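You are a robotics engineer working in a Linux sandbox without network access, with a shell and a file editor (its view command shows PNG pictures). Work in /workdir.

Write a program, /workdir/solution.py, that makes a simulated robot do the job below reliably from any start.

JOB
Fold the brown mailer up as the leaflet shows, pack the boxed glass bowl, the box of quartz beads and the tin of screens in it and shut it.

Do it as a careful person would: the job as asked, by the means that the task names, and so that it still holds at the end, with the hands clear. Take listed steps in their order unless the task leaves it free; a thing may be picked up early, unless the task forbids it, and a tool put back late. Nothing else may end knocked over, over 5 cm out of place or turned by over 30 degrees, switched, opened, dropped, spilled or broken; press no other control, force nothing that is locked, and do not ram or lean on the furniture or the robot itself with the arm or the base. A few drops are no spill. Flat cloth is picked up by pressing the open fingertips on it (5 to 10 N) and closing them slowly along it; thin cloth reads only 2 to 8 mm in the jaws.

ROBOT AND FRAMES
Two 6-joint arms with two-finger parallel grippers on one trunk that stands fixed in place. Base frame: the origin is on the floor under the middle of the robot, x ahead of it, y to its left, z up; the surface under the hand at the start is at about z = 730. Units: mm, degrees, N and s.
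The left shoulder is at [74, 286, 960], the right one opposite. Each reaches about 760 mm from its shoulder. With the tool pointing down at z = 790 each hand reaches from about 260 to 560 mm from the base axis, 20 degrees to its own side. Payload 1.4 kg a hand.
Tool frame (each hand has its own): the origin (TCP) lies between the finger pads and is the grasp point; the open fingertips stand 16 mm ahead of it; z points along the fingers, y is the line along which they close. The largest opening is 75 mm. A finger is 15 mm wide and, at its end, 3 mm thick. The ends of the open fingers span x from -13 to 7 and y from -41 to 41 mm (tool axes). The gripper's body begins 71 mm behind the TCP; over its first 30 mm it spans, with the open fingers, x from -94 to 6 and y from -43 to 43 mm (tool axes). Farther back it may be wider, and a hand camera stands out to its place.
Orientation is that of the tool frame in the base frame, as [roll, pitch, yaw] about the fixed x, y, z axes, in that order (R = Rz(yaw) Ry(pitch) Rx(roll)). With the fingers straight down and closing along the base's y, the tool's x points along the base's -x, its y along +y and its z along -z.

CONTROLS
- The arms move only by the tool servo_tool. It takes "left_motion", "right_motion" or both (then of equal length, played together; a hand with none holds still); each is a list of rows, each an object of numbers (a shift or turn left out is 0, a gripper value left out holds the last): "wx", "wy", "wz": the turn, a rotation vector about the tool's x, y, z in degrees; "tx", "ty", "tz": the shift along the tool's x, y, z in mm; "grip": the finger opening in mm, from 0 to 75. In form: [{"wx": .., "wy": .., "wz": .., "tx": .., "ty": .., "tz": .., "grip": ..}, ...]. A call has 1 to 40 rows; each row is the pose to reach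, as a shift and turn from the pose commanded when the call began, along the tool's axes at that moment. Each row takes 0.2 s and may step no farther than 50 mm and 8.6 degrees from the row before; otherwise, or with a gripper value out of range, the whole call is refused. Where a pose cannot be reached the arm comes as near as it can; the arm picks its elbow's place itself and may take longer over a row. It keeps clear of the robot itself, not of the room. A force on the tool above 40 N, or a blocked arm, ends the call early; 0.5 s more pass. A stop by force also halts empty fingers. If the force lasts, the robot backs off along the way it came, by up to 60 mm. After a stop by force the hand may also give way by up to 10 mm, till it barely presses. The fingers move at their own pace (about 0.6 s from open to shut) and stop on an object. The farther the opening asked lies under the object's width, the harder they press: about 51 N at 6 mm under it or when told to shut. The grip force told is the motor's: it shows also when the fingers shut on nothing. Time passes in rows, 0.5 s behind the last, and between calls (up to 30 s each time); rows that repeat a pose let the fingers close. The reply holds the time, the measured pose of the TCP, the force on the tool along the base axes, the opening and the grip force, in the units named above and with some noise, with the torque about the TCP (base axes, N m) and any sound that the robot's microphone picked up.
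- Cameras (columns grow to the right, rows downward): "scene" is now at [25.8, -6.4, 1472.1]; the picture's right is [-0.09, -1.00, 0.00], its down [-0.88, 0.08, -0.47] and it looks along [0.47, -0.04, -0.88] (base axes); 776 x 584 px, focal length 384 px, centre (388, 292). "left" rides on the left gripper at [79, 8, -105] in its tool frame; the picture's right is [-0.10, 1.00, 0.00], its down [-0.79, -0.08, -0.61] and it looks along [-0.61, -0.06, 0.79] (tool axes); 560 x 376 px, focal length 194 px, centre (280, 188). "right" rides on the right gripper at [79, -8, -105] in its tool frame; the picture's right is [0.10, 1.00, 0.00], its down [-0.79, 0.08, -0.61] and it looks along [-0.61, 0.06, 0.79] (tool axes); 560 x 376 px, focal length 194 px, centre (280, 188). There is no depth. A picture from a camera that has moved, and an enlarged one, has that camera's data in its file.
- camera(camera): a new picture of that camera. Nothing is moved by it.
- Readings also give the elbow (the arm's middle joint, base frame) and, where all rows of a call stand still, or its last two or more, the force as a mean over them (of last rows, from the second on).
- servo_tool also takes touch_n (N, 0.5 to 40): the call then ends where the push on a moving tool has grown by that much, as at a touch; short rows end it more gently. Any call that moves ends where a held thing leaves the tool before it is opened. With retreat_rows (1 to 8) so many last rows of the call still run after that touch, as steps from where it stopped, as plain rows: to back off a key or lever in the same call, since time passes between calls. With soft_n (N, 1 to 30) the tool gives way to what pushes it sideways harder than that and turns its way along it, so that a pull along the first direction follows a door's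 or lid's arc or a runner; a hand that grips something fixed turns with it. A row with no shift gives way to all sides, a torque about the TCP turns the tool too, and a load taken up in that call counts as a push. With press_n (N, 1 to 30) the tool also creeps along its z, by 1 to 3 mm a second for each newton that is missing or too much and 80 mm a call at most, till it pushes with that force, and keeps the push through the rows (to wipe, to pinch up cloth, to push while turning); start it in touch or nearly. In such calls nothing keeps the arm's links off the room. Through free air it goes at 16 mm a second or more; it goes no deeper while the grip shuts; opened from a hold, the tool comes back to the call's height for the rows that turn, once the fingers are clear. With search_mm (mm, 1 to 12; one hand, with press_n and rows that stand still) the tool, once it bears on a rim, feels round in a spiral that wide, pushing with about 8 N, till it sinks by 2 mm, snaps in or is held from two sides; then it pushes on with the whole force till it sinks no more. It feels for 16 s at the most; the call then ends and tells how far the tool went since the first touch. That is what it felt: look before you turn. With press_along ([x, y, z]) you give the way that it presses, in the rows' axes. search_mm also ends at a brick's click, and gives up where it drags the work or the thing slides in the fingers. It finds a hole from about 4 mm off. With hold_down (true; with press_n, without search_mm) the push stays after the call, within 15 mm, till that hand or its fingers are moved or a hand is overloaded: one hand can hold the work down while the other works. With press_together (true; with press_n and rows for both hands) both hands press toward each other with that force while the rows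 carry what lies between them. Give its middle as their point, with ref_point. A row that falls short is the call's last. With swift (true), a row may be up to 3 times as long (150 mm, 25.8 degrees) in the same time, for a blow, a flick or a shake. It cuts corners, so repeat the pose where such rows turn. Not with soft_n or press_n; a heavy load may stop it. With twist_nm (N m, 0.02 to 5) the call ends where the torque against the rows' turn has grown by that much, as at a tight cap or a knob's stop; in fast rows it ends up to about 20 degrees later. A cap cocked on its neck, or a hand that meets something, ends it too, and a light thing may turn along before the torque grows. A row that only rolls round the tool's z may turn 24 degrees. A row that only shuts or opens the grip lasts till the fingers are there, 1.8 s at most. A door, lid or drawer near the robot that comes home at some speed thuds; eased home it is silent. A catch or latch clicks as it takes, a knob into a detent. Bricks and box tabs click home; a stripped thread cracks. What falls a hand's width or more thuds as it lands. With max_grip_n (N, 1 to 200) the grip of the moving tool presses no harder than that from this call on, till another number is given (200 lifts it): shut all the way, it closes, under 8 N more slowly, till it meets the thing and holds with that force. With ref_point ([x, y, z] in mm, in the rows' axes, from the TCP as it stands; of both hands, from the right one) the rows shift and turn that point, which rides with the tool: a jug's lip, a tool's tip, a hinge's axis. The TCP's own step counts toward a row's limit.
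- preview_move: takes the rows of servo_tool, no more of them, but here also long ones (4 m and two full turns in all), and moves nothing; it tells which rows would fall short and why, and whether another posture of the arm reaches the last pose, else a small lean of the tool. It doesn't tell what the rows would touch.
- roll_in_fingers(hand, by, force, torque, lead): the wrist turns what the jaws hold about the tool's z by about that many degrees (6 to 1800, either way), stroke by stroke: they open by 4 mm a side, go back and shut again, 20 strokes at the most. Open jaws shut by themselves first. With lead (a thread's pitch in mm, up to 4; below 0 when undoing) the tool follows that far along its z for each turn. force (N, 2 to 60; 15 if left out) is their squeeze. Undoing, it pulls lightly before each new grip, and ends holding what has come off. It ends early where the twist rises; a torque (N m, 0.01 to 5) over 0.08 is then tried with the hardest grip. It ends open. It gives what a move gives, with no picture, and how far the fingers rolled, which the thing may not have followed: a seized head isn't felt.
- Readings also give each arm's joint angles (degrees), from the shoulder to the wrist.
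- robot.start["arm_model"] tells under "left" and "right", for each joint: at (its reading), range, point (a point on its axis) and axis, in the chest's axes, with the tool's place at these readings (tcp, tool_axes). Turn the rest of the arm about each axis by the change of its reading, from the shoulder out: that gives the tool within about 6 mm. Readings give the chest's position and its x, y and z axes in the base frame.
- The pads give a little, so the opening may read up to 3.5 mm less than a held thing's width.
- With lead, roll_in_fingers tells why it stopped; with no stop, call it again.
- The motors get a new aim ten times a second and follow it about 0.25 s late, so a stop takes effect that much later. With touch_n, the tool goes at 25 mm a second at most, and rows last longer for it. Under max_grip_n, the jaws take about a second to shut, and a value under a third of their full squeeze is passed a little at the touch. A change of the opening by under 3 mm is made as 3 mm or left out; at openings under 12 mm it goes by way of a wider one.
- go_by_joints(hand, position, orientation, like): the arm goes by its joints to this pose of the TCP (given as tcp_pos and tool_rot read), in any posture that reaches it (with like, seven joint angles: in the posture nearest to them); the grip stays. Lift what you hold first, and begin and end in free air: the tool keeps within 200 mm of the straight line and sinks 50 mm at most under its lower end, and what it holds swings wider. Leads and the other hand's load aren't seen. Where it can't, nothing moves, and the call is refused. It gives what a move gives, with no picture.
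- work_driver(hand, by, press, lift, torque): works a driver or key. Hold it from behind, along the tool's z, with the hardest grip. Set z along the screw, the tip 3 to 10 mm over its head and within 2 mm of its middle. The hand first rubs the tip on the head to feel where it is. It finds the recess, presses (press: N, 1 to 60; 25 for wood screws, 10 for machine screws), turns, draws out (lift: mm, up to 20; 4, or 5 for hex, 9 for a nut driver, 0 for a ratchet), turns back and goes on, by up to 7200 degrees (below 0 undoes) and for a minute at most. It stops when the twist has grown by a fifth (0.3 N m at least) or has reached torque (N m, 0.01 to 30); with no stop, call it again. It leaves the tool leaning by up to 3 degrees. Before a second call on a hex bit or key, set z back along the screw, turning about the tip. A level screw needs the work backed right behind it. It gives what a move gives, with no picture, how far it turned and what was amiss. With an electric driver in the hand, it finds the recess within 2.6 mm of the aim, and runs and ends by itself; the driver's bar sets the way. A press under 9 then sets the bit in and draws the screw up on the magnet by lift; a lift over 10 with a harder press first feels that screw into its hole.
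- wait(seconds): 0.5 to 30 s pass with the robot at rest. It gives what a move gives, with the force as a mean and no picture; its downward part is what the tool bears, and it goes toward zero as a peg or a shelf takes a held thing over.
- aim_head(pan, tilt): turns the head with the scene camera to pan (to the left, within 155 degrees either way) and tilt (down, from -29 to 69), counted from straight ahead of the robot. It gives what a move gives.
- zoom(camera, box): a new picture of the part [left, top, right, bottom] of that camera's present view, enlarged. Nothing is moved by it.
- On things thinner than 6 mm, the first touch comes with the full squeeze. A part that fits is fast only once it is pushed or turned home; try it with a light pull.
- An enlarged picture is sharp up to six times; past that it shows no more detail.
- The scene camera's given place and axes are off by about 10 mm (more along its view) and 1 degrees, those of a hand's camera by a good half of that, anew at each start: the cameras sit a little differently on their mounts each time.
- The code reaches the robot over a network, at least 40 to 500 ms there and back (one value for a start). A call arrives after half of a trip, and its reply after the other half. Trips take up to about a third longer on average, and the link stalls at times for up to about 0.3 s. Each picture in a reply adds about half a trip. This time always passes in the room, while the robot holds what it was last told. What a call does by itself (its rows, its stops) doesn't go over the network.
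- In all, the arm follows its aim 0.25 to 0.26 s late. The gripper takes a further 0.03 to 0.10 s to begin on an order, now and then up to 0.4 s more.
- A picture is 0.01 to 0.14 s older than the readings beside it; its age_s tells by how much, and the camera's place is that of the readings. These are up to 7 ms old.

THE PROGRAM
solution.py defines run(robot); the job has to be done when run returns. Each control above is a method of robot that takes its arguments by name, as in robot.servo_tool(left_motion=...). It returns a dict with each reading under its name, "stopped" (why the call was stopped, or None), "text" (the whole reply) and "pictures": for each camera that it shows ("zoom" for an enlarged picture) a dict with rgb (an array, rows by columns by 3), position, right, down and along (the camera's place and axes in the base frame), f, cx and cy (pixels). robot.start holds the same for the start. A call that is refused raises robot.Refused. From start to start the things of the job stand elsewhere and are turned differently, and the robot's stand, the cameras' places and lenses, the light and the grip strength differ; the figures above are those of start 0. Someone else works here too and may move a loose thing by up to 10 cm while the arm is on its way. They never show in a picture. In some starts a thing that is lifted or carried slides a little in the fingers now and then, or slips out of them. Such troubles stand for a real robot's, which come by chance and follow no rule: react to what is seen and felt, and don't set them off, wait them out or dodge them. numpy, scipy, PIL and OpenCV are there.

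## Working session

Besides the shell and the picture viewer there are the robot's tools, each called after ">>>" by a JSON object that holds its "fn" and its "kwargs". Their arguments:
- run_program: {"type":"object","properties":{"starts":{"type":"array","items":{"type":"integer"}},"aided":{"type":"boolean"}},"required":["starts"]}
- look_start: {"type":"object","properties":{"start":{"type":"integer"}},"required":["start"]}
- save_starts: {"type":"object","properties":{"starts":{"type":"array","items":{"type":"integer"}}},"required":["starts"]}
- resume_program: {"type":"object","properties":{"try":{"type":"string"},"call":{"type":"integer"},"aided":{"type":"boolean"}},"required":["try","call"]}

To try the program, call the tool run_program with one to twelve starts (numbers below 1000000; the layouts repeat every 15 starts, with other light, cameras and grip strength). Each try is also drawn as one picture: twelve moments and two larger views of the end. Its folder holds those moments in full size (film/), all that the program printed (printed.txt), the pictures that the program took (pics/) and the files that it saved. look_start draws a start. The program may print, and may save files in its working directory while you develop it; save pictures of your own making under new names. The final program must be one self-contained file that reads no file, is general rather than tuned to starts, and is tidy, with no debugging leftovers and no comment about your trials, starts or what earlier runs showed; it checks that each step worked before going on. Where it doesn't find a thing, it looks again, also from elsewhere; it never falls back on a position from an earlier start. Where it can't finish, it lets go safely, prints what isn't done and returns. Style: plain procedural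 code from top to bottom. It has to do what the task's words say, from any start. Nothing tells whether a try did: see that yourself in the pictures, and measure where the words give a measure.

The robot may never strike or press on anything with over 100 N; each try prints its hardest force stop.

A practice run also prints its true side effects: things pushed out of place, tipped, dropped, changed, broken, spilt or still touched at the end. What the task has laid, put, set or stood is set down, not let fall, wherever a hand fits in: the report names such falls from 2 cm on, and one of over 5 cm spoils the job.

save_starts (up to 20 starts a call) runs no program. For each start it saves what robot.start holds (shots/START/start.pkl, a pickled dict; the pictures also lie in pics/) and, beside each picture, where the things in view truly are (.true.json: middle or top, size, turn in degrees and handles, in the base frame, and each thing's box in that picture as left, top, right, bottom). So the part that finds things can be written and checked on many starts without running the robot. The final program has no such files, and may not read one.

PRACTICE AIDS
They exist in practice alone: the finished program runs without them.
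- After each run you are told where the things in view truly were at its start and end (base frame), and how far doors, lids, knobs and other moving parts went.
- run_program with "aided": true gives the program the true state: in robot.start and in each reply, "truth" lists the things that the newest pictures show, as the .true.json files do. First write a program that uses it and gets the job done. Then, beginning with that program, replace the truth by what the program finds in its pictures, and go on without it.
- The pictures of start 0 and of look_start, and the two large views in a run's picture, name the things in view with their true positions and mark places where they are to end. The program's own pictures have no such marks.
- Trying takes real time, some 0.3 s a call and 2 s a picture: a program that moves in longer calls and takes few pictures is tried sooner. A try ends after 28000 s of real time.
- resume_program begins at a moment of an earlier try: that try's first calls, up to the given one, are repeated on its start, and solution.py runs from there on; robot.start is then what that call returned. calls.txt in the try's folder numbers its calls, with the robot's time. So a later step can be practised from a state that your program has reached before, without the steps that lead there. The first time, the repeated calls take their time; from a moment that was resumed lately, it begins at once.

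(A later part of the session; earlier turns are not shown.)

View /tmp/a.png

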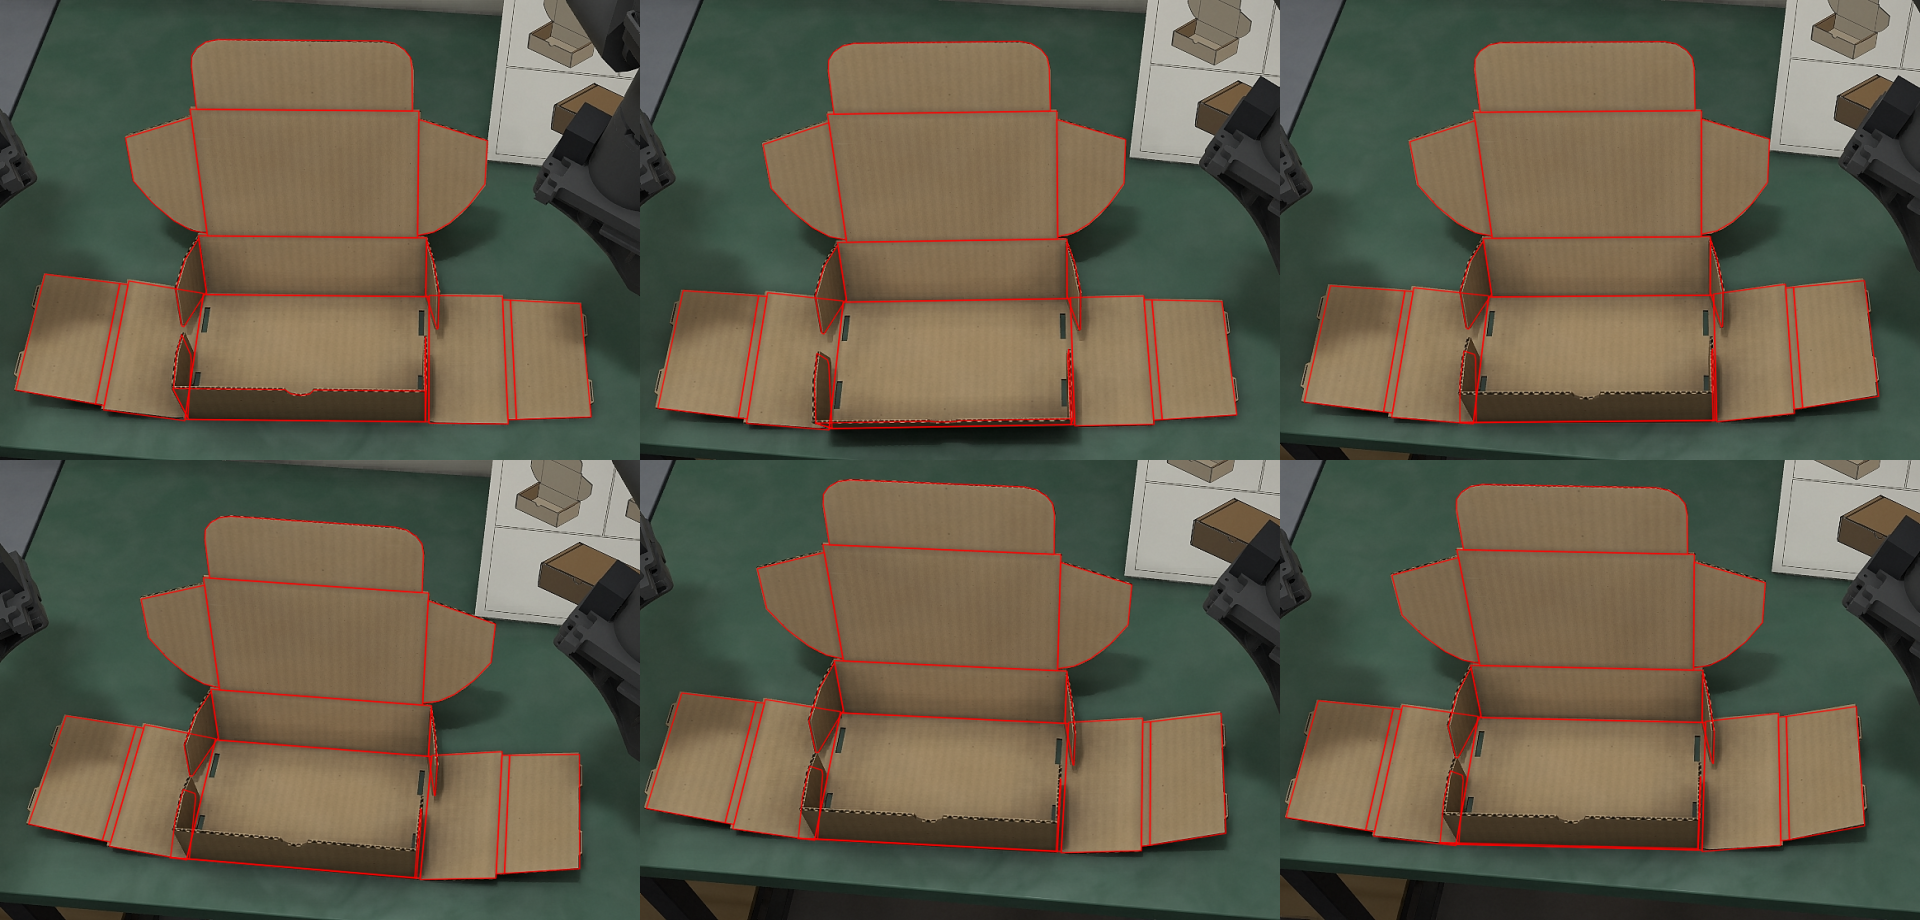

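```bash
cd /workdir; sed -n '/^# -* the room/,/^# -* watching/p' solution.py; sed -n '/^def call/,/^def play/p' solution.py; ls runs/103_start100/pics | grep png | head -48 | tr '\n' ' '; awk '$1<160 && $4!="servo_tool"{printf "%s:%s ", $1,substr($4,1,3)}' runs/103_start100/calls.txt
```

```text
# ---------------------------------------------------------------------------------------------- the room

def find_table(view):
    mat = opened(table_map(view, view.mat) > .5, 3)
    if mat.sum() * MAP_STEP ** 2 < 1e5:
        raise Trouble('the table is not in view')
    return cv2.boxPoints(cv2.minAreaRect(map_points(mat)))


def find_leaflet(view):
    """The large pale sheet on the table; its frame lies at the middle of its front edge."""
    brightness = view.rgb[..., 1]
    pale = (brightness > 1.35 * np.median(brightness[view.mat > 0])) & (np.abs(view.red) < .09)
    table = np.zeros(MAP_SIZE, 'u1')
    cv2.fillPoly(table, [np.int32((S.table - MAP_CORNER) / MAP_STEP)[:, ::-1]], 1)
    mask = (table_map(view, pale.astype('f4')) > .5) & (cv2.erode(table, np.ones((9, 9), 'u1')) > 0)
    patch = largest_patch(cv2.morphologyEx(mask.astype('u1'), cv2.MORPH_CLOSE, np.ones((3, 3), 'u1')))
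    if patch.sum() * MAP_STEP ** 2 < 8e3:
        raise Trouble('the leaflet is not in view')
    points = map_points(patch)
    foot = max((((points @ heading(a)[:2] < (points @ heading(a)[:2]).min() + 9).sum(), a) for a in range(-40, 41)))[1]
    along = put(inverse(on_table(0, 0, foot)), np.insert(points, 2, TABLE, axis=1))
    edge = along[along[:, 0] < along[:, 0].min() + 25]
    left, width = edge[:, 1].max() + MAP_STEP, max(420, np.ptp(edge[:, 1]))
    return Leaflet(on_table(0, 0, foot) @ rigid(shift=(edge[:, 0].min() - MAP_STEP, left - width / 2, 0)), width)


def find_blank(view):
    """Slides the blank's shape over the table, turned every way."""
    evidence = cv2.resize(table_map(view, view.card - view.mat), None, fx=.5, fy=.5, interpolation=cv2.INTER_AREA)
    step, reach = 2 * MAP_STEP, 60
    evidence = cv2.copyMakeBorder(evidence, reach, reach, reach, reach, cv2.BORDER_CONSTANT)
    best = (-np.inf,)
    for yaw in range(-180, 180, 2):
        shape = np.zeros((2 * reach + 1,) * 2, 'u1')
        for panel in PANELS.values():
            corners = np.array(panel.outline) @ rotation((0, 0, yaw))[:2, :2].T / step + reach
            cv2.fillPoly(shape, [np.int32(corners[:, ::-1] * 16)], 1, shift=4)
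        template = 2 * np.float32(shape) - cv2.dilate(shape, np.ones((7, 7), 'u1'))
        _, score, _, (column, row) = cv2.minMaxLoc(cv2.matchTemplate(evidence, template, cv2.TM_CCORR))
        best = max(best, (score / np.abs(template).sum(), row, column, yaw))
    if best[0] < .4:
        raise Trouble('the flat mailer is not in view')
    return on_table(*(vec(*best[1:3]) * step + MAP_CORNER + MAP_STEP / 2), best[3])


def picture_normals(view, points, along, outward, camera=None):
    """Where edge points lie in the picture, and the edges' outward normals there."""
    pixels = project(view, points, camera)
    tangent = project(view, points + along, camera) - pixels
    normals = tangent[:, ::-1] * (1, -1) / (np.linalg.norm(tangent, axis=1, keepdims=True) + 1e-9)
    return pixels, normals * np.sign(((project(view, points + outward, camera) - pixels) * normals).sum(1))[:, None]


def card_ends(view, pixels, normals, reach):
    """How far along each normal card gives way to the mat, and whether it does."""
    offsets = np.arange(-reach - 3, reach + 3.01, .5)
    line = pixels[:, None] + offsets[:, None] * normals[:, None]
    warmth = sample(view.rgb[..., 0] - view.rgb[..., 2], line, np.nan)
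    fall = np.nan_to_num(warmth[:, :-2] - warmth[:, 2:])
    i, each = fall[:, 5:-5].argmax(axis=1) + 5, np.arange(len(pixels))
    a, b, c = fall[each, i - 1], fall[each, i], fall[each, i + 1]
    red = sample(view.red, line)
    found = ((b > 3) & (b >= a) & (b >= c) & (red[each, i - 5] > .03)
             & (red[each, np.minimum(i + 8, len(offsets) - 1)] < -.1))
    return offsets[i + 1] + .25 * (a - c) / np.minimum(a - 2 * b + c, -1e-3), found


def camera_from_blank(view, reaches=(14, 9, 6, 3, 3)):
    """The camera's pose as the flat blank's outline tells it, or None where too little of that is seen."""
    points, outward = put(S.box, OUTLINE), OUTLINE_NORMALS @ S.box[:3, :3].T
    along = np.cross(outward, UP)

    def agreement(camera):
        inside, outside = project(view, points - 6 * outward, camera), project(view, points + 6 * outward, camera)
        return (sample(view.card, inside) * sample(view.mat, outside)).sum()

    camera = max((view.camera @ rigid(rotation(turn)) for turn in itertools.product((0, -3, 3, -6, 6), repeat=3)),
                 key=agreement)
    middle = points.mean(axis=0)
    for reach in reaches:
        pixels, normals = picture_normals(view, points, along, outward, camera)
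        offsets, found = card_ends(view, pixels, normals, reach)
        found &= (points - camera[:3, 3]) @ camera[:3, 2] > 20
        if found.sum() < 60:
            return None
        targets = (pixels + offsets[:, None] * normals)[found]

        def misses(change):
            seen = project(view, points[found], nudge(change, middle) @ camera)
            return np.r_[((seen - targets) * normals[found]).sum(axis=1), change * .01]

        fit = least_squares(misses, np.zeros(6), loss='cauchy', f_scale=reach / 6)
        camera = nudge(fit.x, middle) @ camera
    good = np.abs(fit.fun[:-6]) < 1 + view.f / 1500
    return camera if good.sum() > 110 and good.mean() > .7 else None


# ---------------------------------------------------------------------------------------------- calibration

USUAL_ERROR = vec(0, .1, .25, 0, 0, 0, 0, 0, -1.3, 0, -1, 0, 0, 0, 0, 0, 0, 0)
ERROR_SPREAD = vec(.4, .45, .45, 2, 1.6, 2.5, 6, 3, 2, .3, .4, .2, 3.5, 4, 6, .5, .5, .5)
SEEN_TIP = vec(5.5, 0, 16)  # the point of the shut fingers that stands highest in the hand's picture


def tip_pixel(views):
    """Where the shut fingertips end in a hand's pictures, or None if they never stood before card."""
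    u, v = project(views[0], SEEN_TIP, views[0].mount).astype(int)
    warmth = np.max([view.rgb[..., 0] - view.rgb[..., 2] for view in views], axis=0)[v - 35:v + 35, u - 25:u + 25]
    warmth = cv2.resize(warmth, None, fx=8, fy=8, interpolation=cv2.INTER_CUBIC)
    behind, finger = np.median(warmth[:80]), np.percentile(warmth[-80:], 10)
    patch = largest_patch(warmth < (behind + finger) / 2)
    top = patch.any(axis=1).argmax()
    if behind - finger < 15 or not 100 < top < 460:
        return None
    return vec(u - 25 + (np.nonzero(patch[top + 8:top + 32])[1].mean() + .5) / 8 - .5, v - 35 + top / 8 - .5)


def fit_errors():
    """Fits both arms' errors, and the head camera's place beside them, to the hands' pictures of the blank."""
    tips = {hand: tip_pixel(views) if len(views) > 3 else None for hand, views in S.views.items()}
    middle = S.box[:3, 3]

    def world_change(values):
        return nudge(vec(values[0], values[1], 0, 0, 0, values[2]), middle)

    @functools.lru_cache(16)
    def hand_misses(hand, values):
        error = S.error[hand] = vec(*values[3:])
        misses = []
        for view in S.views[hand]:
            tool = true_arm(hand, view.joints).tool
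            change = world_change(values) @ view.camera @ inverse(tool @ view.mount @ nudge(error[12:]))
            misses += [put(change, put(tool, TIP)) - put(tool, TIP), 5 * rotation_vector(change[:3, :3])]
        if tips[hand] is not None:
            view = S.views[hand][0]
            misses.append((project(view, SEEN_TIP, view.mount @ nudge(error[12:])) - tips[hand]) * (2, 1.5))
        misses = np.concatenate(misses + [[0]])
        return np.r_[(error - USUAL_ERROR) / ERROR_SPREAD * .6, misses / np.sqrt((1 + np.hypot(1, misses)) / 2)]

    def all_misses(values):
        return np.r_[values[:3] / (40, 40, 3), hand_misses('left', tuple(values[:21])),
                     hand_misses('right', (*values[:3], *values[21:]))]

    values = least_squares(all_misses, np.r_[0, 0, 0, S.error['left'], S.error['right']], method='lm', ftol=1e-4).x
    S.error = {'left': values[3:21], 'right': values[21:]}
    change = world_change(values)
    for view in S.views['left'] + S.views['right']:
        view.camera = change @ view.camera
    S.scene_error, S.box = change @ S.scene_error, change @ S.box
    S.table = put(change, np.insert(S.table, 2, 0, axis=1))[:, :2]
    S.leaflet = Leaflet(change @ S.leaflet.frame, S.leaflet.width)
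    S.items = {name: place_of(change @ on_table(*place)) for name, place in S.items.items()}


def viewpoints(hand, lowest):
    """Poses, with their joint angles, from which the hand's camera sees much of the blank."""
    random = np.random.default_rng(len(S.views[hand]))
    tree, others, view = obstacle_tree(), present_balls(OTHER[hand]), S.start_view[hand]
    found = []
    for _ in range(4000):
        point = vec(*random.uniform((-200, -330), (200, 200)), lowest + random.uniform(0, 70))
        p = pose(lean(random.uniform(0, 360), random.uniform(0, 55), random.uniform(0, 360)), point)
        if joint_room(joints_of(hand, S.box @ p.frame)) < 12:
            continue
        camera = p.frame @ view.mount
        pixels = project(view, OUTLINE, camera)
        seen = (np.abs(pixels - view.centre) < view.centre - 15).all(axis=1)
        seen &= (pixels[:, 1] < view.centre[1] + np.abs(pixels[:, 0] - view.centre[0]) - 40)
        seen &= np.linalg.norm(OUTLINE - camera[:3, 3], axis=1) < lowest + 350
        q = joints_for(hand, p)
        if seen.sum() > 210 and spare_room(hand, q, 0, tree, others).min() > lowest / 6:
            found.append((p, q))
        if len(found) == 40:
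            break
    return found


def view_blank(hand, count, lowest):
    """Adds pictures of the flat blank from postures as unlike each other as can be."""
    choices, goal = viewpoints(hand, lowest), len(S.views[hand]) + count
    for _ in range(3):
        taken, tour = [view.joints for view in S.views[hand]], []
        while choices and len(taken) < goal:
            distances = cdist([q for _, q in choices], taken or [read_joints(hand)]).min(axis=1)
            tour.append(choices.pop(distances.argmax() if taken else distances.argmin()))
            taken.append(tour[-1][1])
        while tour:
            travel(hand, tour.pop(cdist([q for _, q in tour], [read_joints(hand)]).argmin())[0])
            view = hand_view(hand)
            view.camera = camera_from_blank(view)
            if view.camera is not None:
                S.views[hand].append(view)
    if not S.views[hand]:
        raise Trouble(f"the {hand} hand's camera does not find the blank")
    fit_errors()


def survey():
    """Finds the table, the leaflet and the flat blank, and sets the head camera right by the blank."""
    for hand in HANDS:
        swing(hand, [read_joints(hand), joints_of(hand, parked(hand))], 0)
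        renew_aim(hand)
    for pan, tilt in ((4, 58), (16, 54), (-8, 62)):
        call('aim_head', pan=pan, tilt=tilt)
        try:
            S.scene_error = np.eye(4)
            view = scene_view()
            S.box = find_blank(view)
            close = close_view(put(S.box, OUTLINE * 1.15))
            camera = camera_from_blank(close, (20, 12, 6, 4, 4))
            if camera is None:
                continue
            S.scene_error = camera @ inverse(close.given)
            view.camera = S.scene_error @ view.given
            S.table = find_table(view)
            S.leaflet = find_leaflet(view)
            return
        except Trouble:
            continue
    raise Trouble('the flat mailer and its leaflet were not found')


def calibrate(count):
    for hand in HANDS:
        if not S.views[hand]:
            view_blank(hand, 1, 130)
        view_blank(hand, count, 35)
        stand_by(hand)


# ---------------------------------------------------------------------------------------------- watching the mailer
def call(name, **arguments):
    try:
        reply = getattr(S.robot, name)(**arguments)
    except S.robot.Refused as refusal:
        raise Trouble(f'{name} was refused: {refusal}')
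    if 'left_tcp_pos' in reply:
        S.reply = reply
    S.clicks += reply['text'].count('click')
    return reply


def wait(seconds):
    call('wait', seconds=seconds)


def take_reading_as_aim(hand):
    S.aim[hand] = arm_at(hand, read_joints(hand)).tool
    S.aim_exact[hand] = False


def renew_aim(hand):
    """Rows count from the pose last commanded; after a stop only an absolute move makes that known again."""
    T = S.aim[hand]
    call('go_by_joints', hand=hand, position=T[:3, 3].tolist(),
         orientation=Rotation.from_matrix(T[:3, :3]).as_euler('xyz', degrees=True).tolist())
    S.aim_exact[hand] = True


def between(a, b, share):
    turn = rotation_vector(a[:3, :3].T @ b[:3, :3])
    return rigid(a[:3, :3] @ rotation(turn * share), a[:3, 3] + (b[:3, 3] - a[:3, 3]) * share)


def row_for(hand, T, width):
    change = inverse(S.aim[hand]) @ T
    values = [*change[:3, 3], *rotation_vector(change[:3, :3]), width]
    return dict(zip(('tx', 'ty', 'tz', 'wx', 'wy', 'wz', 'grip'), map(float, values)))


def play(paths, step=30, **options):
000_left.png 000_right.png 000_scene.png 008_scene.png 009_zoom.png 010_zoom.png 014_left.png 018_left.png 022_left.png 026_left.png 030_left.png 034_left.png 038_left.png 044_right.png 048_right.png 052_right.png 056_right.png 059_right.png 064_right.png 068_right.png 071_zoom.png 073_zoom.png 074_zoom.png 075_zoom.png 080_right.png 095_zoom.png 096_zoom.png 097_zoom.png 100_right.png 115_zoom.png 117_zoom.png 118_zoom.png 122_left.png 125_left.png 129_left.png 132_left.png 136_left.png 141_right.png 144_right.png 148_right.png 151_right.png 155_right.png 192_zoom.png 198_zoom.png 215_zoom.png 232_zoom.png 254_zoom.png 276_zoom.png 2:go_ 4:go_ 5:aim 6:cam 7:zoo 8:zoo 10:wai 11:cam 13:wai 14:cam 16:wai 17:cam 19:wai 20:cam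 22:wai 23:cam 25:wai 26:cam 28:wai 29:cam 32:wai 33:cam 35:wai 36:cam 38:wai 39:cam 41:wai 42:cam 44:wai 45:cam 47:wai 48:cam 50:wai 51:cam 53:zoo 55:zoo 56:zoo 57:zoo 59:wai 60:cam 72:zoo 73:zoo 74:zoo 76:wai 77:cam 89:zoo 91:zoo 92:zoo 94:wai 95:cam 97:wai 98:cam 100:wai 101:cam 103:wai 104:cam 106:wai 107:cam 110:wai 111:cam 113:wai 114:cam 116:wai 117:cam 119:wai 120:cam 122:wai 123:cam 137:wai 149:wai 155:zoo 
```

>>> {"fn": "save_starts", "kwargs": {"starts": [100,94]}}

```text
shots/100: start.pkl, pics/000_scene.true.json, pics/000_right.true.json, pics/000_left.true.json
shots/94: start.pkl, pics/000_scene.true.json, pics/000_right.true.json, pics/000_left.true.json
```

```bash
cd /workdir; cmp solution.py src/final_104.txt && echo same; wc -l solution.py; ls runs | tail -15; cat src/packed_sheet.py
```

```text
same
1997 solution.py
102_start81
102_start86
102_start89
103_start100
103_start102
103_start80
103_start82
103_start85
103_start87
103_start88
103_start90
103_start91
103_start92
103_start93
103_start94
import sys,glob,os
from PIL import Image,ImageDraw
run=sys.argv[1]; tiles=[]
for d in sorted(glob.glob(f'runs/{run}_start*')):
    z=sorted(glob.glob(d+'/pics/*_zoom.png'))
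    r=sorted(glob.glob(d+'/pics/*_right.png'))
    # the zoom pictures after the last item's hand picture: take the one just before the first wing
    n=[int(os.path.basename(f)[:3]) for f in z]
    k=max(i for i in range(1,len(n)) if n[i]-n[i-1]==1)
    im=Image.open(z[k]).convert('RGB'); w,h=im.size
    im=im.resize((480,int(480*h/w))); ImageDraw.Draw(im).text((4,4),d.split('/')[1]+' '+str(n[k]),fill=(255,255,0)); tiles.append(im)
H=max(t.size[1] for t in tiles); S=Image.new('RGB',(480*4,H*((len(tiles)+3)//4)))
for i,t in enumerate(tiles): S.paste(t,(480*(i%4),H*(i//4)))
S.save('pics/packed_sheet.png'); print(S.size)
```

```bash
cd /workdir; python3 src/packed_sheet.py 103
```

```text
(1920, 1083)
```

View /workdir/pics/packed_sheet.png

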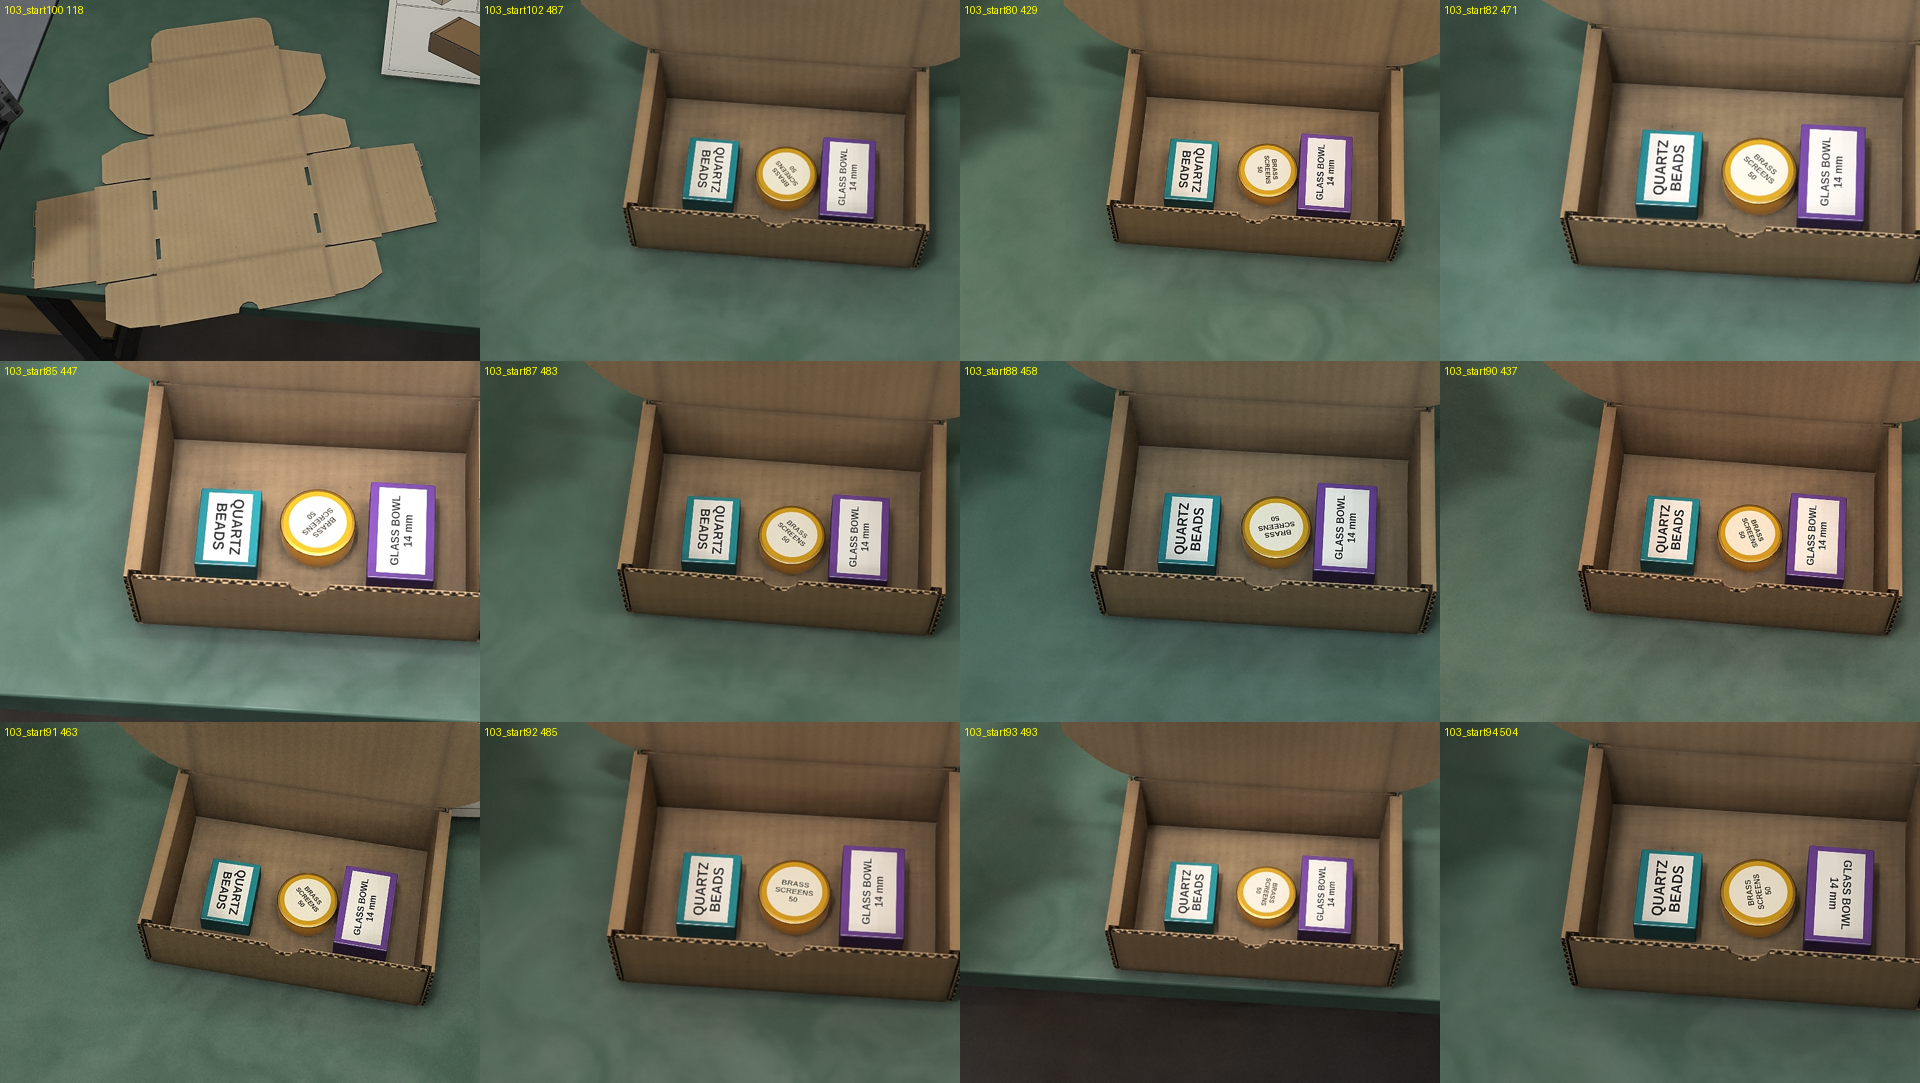

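```bash
cd /workdir; ls -la src/; wc -l src/*.py; grep -n "^def " src/*.py | awk -F: '{print $1":"$2":"$3}' | head -150
```

```text
total 424
drwxr-xr-x 2 agent agent  4096 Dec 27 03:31 .
drwxr-xr-x 9 agent agent  4096 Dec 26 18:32 ..
-rw-r--r-- 1 agent agent  2932 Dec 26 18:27 10_base.py
-rw-r--r-- 1 agent agent  5078 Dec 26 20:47 20_mailer.py
-rw-r--r-- 1 agent agent  5787 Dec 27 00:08 30_arm.py
-rw-r--r-- 1 agent agent 10765 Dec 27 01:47 40_motion.py
-rw-r--r-- 1 agent agent  9019 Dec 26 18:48 50_survey.py
-rw-r--r-- 1 agent agent  6294 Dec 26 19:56 55_calib.py
-rw-r--r-- 1 agent agent 11551 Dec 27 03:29 60_look.py
-rw-r--r-- 1 agent agent 30944 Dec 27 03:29 70_steps.py
-rw-r--r-- 1 agent agent  6388 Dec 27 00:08 80_run.py
-rw-r--r-- 1 agent agent  9112 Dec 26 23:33 90_dev.py
-rw-r--r-- 1 agent agent   559 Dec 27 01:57 95_exp.py
-rw-r--r-- 1 agent agent  5670 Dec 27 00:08 dry.py
-rw-r--r-- 1 agent agent 87059 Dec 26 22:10 final_091.txt
-rw-r--r-- 1 agent agent 88549 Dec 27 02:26 final_103.txt
-rw-r--r-- 1 agent agent 88756 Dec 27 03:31 final_104.txt
-rw-r--r-- 1 agent agent   623 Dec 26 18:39 lib.py
-rw-r--r-- 1 agent agent   706 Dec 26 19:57 lk.py
-rw-r--r-- 1 agent agent   778 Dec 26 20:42 lkall.py
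-rw-r--r-- 1 agent agent   279 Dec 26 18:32 mk.sh
-rw-r--r-- 1 agent agent   800 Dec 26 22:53 packed_sheet.py
-rw-r--r-- 1 agent agent   814 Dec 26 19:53 sum.py
   118 src/10_base.py
   110 src/20_mailer.py
   127 src/30_arm.py
   254 src/40_motion.py
   186 src/50_survey.py
   133 src/55_calib.py
   233 src/60_look.py
   682 src/70_steps.py
   156 src/80_run.py
   125 src/90_dev.py
    10 src/95_exp.py
    88 src/dry.py
     8 src/lib.py
     9 src/lk.py
    11 src/lkall.py
    14 src/packed_sheet.py
     9 src/sum.py
  2273 total
src/10_base.py:34:def vec(*values)
src/10_base.py:38:def unit(v)
src/10_base.py:42:def sind(angle)
src/10_base.py:46:def cosd(angle)
src/10_base.py:50:def cross(a, b)
src/10_base.py:54:def heading(angle)
src/10_base.py:58:def wrap(angle, period=360)
src/10_base.py:62:def ramp(t, *pairs)
src/10_base.py:67:def rotation(vector)
src/10_base.py:71:def rotation_vector(R)
src/10_base.py:75:def axes_from(z, x)
src/10_base.py:81:def rigid(R=np.eye(3), shift=(0, 0, 0))
src/10_base.py:87:def inverse(T)
src/10_base.py:91:def put(T, points)
src/10_base.py:95:def turn_about(point, vector)
src/10_base.py:100:def nudge(change, about=(0, 0, 0))
src/10_base.py:105:def on_table(x, y, yaw)
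src/10_base.py:109:def place_of(T)
src/10_base.py:113:def depth_in(polygon, points)
src/20_mailer.py:11:def make_panels()
src/20_mailer.py:43:def fold(angles)
src/20_mailer.py:53:def on_panel(name, angles, point, off=0)
src/20_mailer.py:58:def border(polygon, step)
src/20_mailer.py:72:def depth_in_blank(points)
src/20_mailer.py:76:def blank_outline()
src/20_mailer.py:86:def dots_in(polygon, step=5)
src/20_mailer.py:96:def mailer_dots(box, angles)
src/20_mailer.py:100:def item_outline(name)
src/20_mailer.py:107:def item_dots(name, place)
src/30_arm.py:13:def joints_of(hand, T)
src/30_arm.py:32:def arm_at(hand, q)
src/30_arm.py:48:def joint_room(q)
src/30_arm.py:52:def torques(arm, point, force)
src/30_arm.py:56:def sag(arm)
src/30_arm.py:65:def true_arm(hand, q)
src/30_arm.py:73:def read_joints(hand)
src/30_arm.py:78:def jaws(hand)
src/30_arm.py:82:def squeeze(hand)
src/30_arm.py:87:def hand_balls(hand, width)
src/30_arm.py:103:def arm_balls(hand, arm, width)
src/30_arm.py:114:def upper_arm_balls(arm)
src/30_arm.py:119:def present_balls(hand)
src/30_arm.py:124:def gap_between(balls, others)
src/40_motion.py:7:def call(name, **arguments)
src/40_motion.py:18:def wait(seconds)
src/40_motion.py:22:def take_reading_as_aim(hand)
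src/40_motion.py:27:def renew_aim(hand)
src/40_motion.py:35:def between(a, b, share)
src/40_motion.py:40:def row_for(hand, T, width)
src/40_motion.py:46:def play(paths, step=30, **options)
src/40_motion.py:72:def lean(towards, tilt, camera)
src/40_motion.py:78:def pose(R, point, width=0, force=None, tip=TIP)
src/40_motion.py:82:def shifted(p, shift, width=None)
src/40_motion.py:86:def drawn_back(p, distance)
src/40_motion.py:90:def astride(panel, point, towards, flip, width, force=None, off=0)
src/40_motion.py:96:def ideal_joints(hand, p, box)
src/40_motion.py:107:def joints_for(hand, p, box=None)
src/40_motion.py:122:def command_for(hand, p, box=None)
src/40_motion.py:126:def go(hand, *poses, step=30, **options)
src/40_motion.py:131:def tool_now(hand)
src/40_motion.py:135:def miss_of(hand, p)
src/40_motion.py:140:def leaflet_gap(points)
src/40_motion.py:146:def obstacle_tree(without=None)
src/40_motion.py:151:def spare_room(hand, q, width, tree, others)
src/40_motion.py:169:def find_way(hand, start, goal, width)
src/40_motion.py:211:def swing(hand, way, width)
src/40_motion.py:221:def check_empty(hand)
src/40_motion.py:226:def travel(hand, p)
src/40_motion.py:233:def standby_pose(hand)
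src/40_motion.py:238:def stand_by(*hands)
src/40_motion.py:246:def parked(hand)
src/40_motion.py:251:def park(hand)
src/50_survey.py:7:def given_camera(picture)
src/50_survey.py:11:def develop(picture, camera)
src/50_survey.py:26:def project(view, points, camera=None)
src/50_survey.py:32:def back_project(view, pixels, z)
src/50_survey.py:37:def sample(image, pixels, outside=0)
src/50_survey.py:41:def scene_view()
src/50_survey.py:47:def close_view(points)
src/50_survey.py:57:def hand_picture(hand, picture)
src/50_survey.py:65:def hand_view(hand)
src/50_survey.py:70:def table_map(view, image)
src/50_survey.py:76:def map_points(mask)
src/50_survey.py:80:def largest_patch(mask)
src/50_survey.py:85:def opened(mask, size)
src/50_survey.py:91:def find_table(view)
src/50_survey.py:98:def find_leaflet(view)
src/50_survey.py:116:def find_blank(view)
src/50_survey.py:135:def picture_normals(view, points, along, outward, camera=None)
src/50_survey.py:143:def card_ends(view, pixels, normals, reach)
src/50_survey.py:157:def camera_from_blank(view, reaches=(14, 9, 6, 3, 3))
src/55_calib.py:8:def tip_pixel(views)
src/55_calib.py:21:def fit_errors()
src/55_calib.py:58:def viewpoints(hand, lowest)
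src/55_calib.py:81:def view_blank(hand, count, lowest)
src/55_calib.py:101:def survey()
src/55_calib.py:126:def calibrate(count)
src/60_look.py:3:def cut_edges()
src/60_look.py:19:def arms_in(view)
src/60_look.py:30:def leaflet_in(view)
src/60_look.py:39:def weigh(view)
src/60_look.py:58:def silhouette(view, frames)
src/60_look.py:66:def edge_support(view, frames)
src/60_look.py:84:def likeness(views, state)
src/60_look.py:95:def fit_mailer(views, free, guesses)
src/60_look.py:131:def misfit(view)
src/60_look.py:138:def angles_between(name, low, high)
src/60_look.py:142:def look(guesses=(), hands=())
src/60_look.py:160:def item_colour(view, name)
src/60_look.py:168:def item_in(view, name, near=None)
src/60_look.py:199:def table_view()
src/60_look.py:203:def hides(hand, point)
src/60_look.py:208:def find_item(name)
src/70_steps.py:3:def fingertip(point, towards, tilt, camera)
src/70_steps.py:9:def pushing(p, *force)
src/70_steps.py:13:def hold_down(hand, p, weight)
src/70_steps.py:19:def lift_off(hand, p, height=67)
src/70_steps.py:24:def floor_hold(hand, y)
src/70_steps.py:29:def check_grip(hand, what)
src/70_steps.py:34:def lid_grip(back, width, hand_angle=None, tipped=np.eye(4))
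src/70_steps.py:40:def take_lid(back)
src/70_steps.py:50:def leave_lid(back)
src/70_steps.py:55:def wall_grip(hand, width, rise=0)
src/70_steps.py:60:def tuck_grip(hand, tuck, width)
src/70_steps.py:65:def take_tuck(hand)
src/70_steps.py:73:def leave_tuck(hand, tuck)
src/70_steps.py:83:def places_between(start, goal, count)
src/70_steps.py:87:def leaflet_room(place, poses)
src/70_steps.py:95:def working_place(wanted, poses=(), apron=18)
src/70_steps.py:105:def prising_room(place)
src/70_steps.py:116:def prising_place()
src/70_steps.py:131:def slide_presses(hand, spots, width, boxes)
src/70_steps.py:145:def slide_blank()
src/70_steps.py:176:def carry(goal, back, end_back)
src/70_steps.py:184:def move_mailer(goal)
src/70_steps.py:190:def lies_at(goal, poses)
src/70_steps.py:202:def wing_push(back, gap=0, rise=0)
src/70_steps.py:209:def pad_push(back, gap=0, rise=0)
src/70_steps.py:215:def prise_lid(force)
src/70_steps.py:227:def break_back_crease()
src/70_steps.py:241:def raise_back_wall()
src/70_steps.py:260:def break_front_crease()
src/70_steps.py:279:def raise_front_wall()
src/70_steps.py:305:def ear_push(hand, wall, a, gap=0, force=0)
src/70_steps.py:317:def fold_ears(hand)
src/70_steps.py:336:def break_side_crease(hand)
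src/70_steps.py:361:def side_angles(hand, outer, roll)
src/70_steps.py:365:def roll_of(hand)
src/70_steps.py:369:def roll_side_wall(hand)
src/70_steps.py:405:def seat_side_wall(hand)
```

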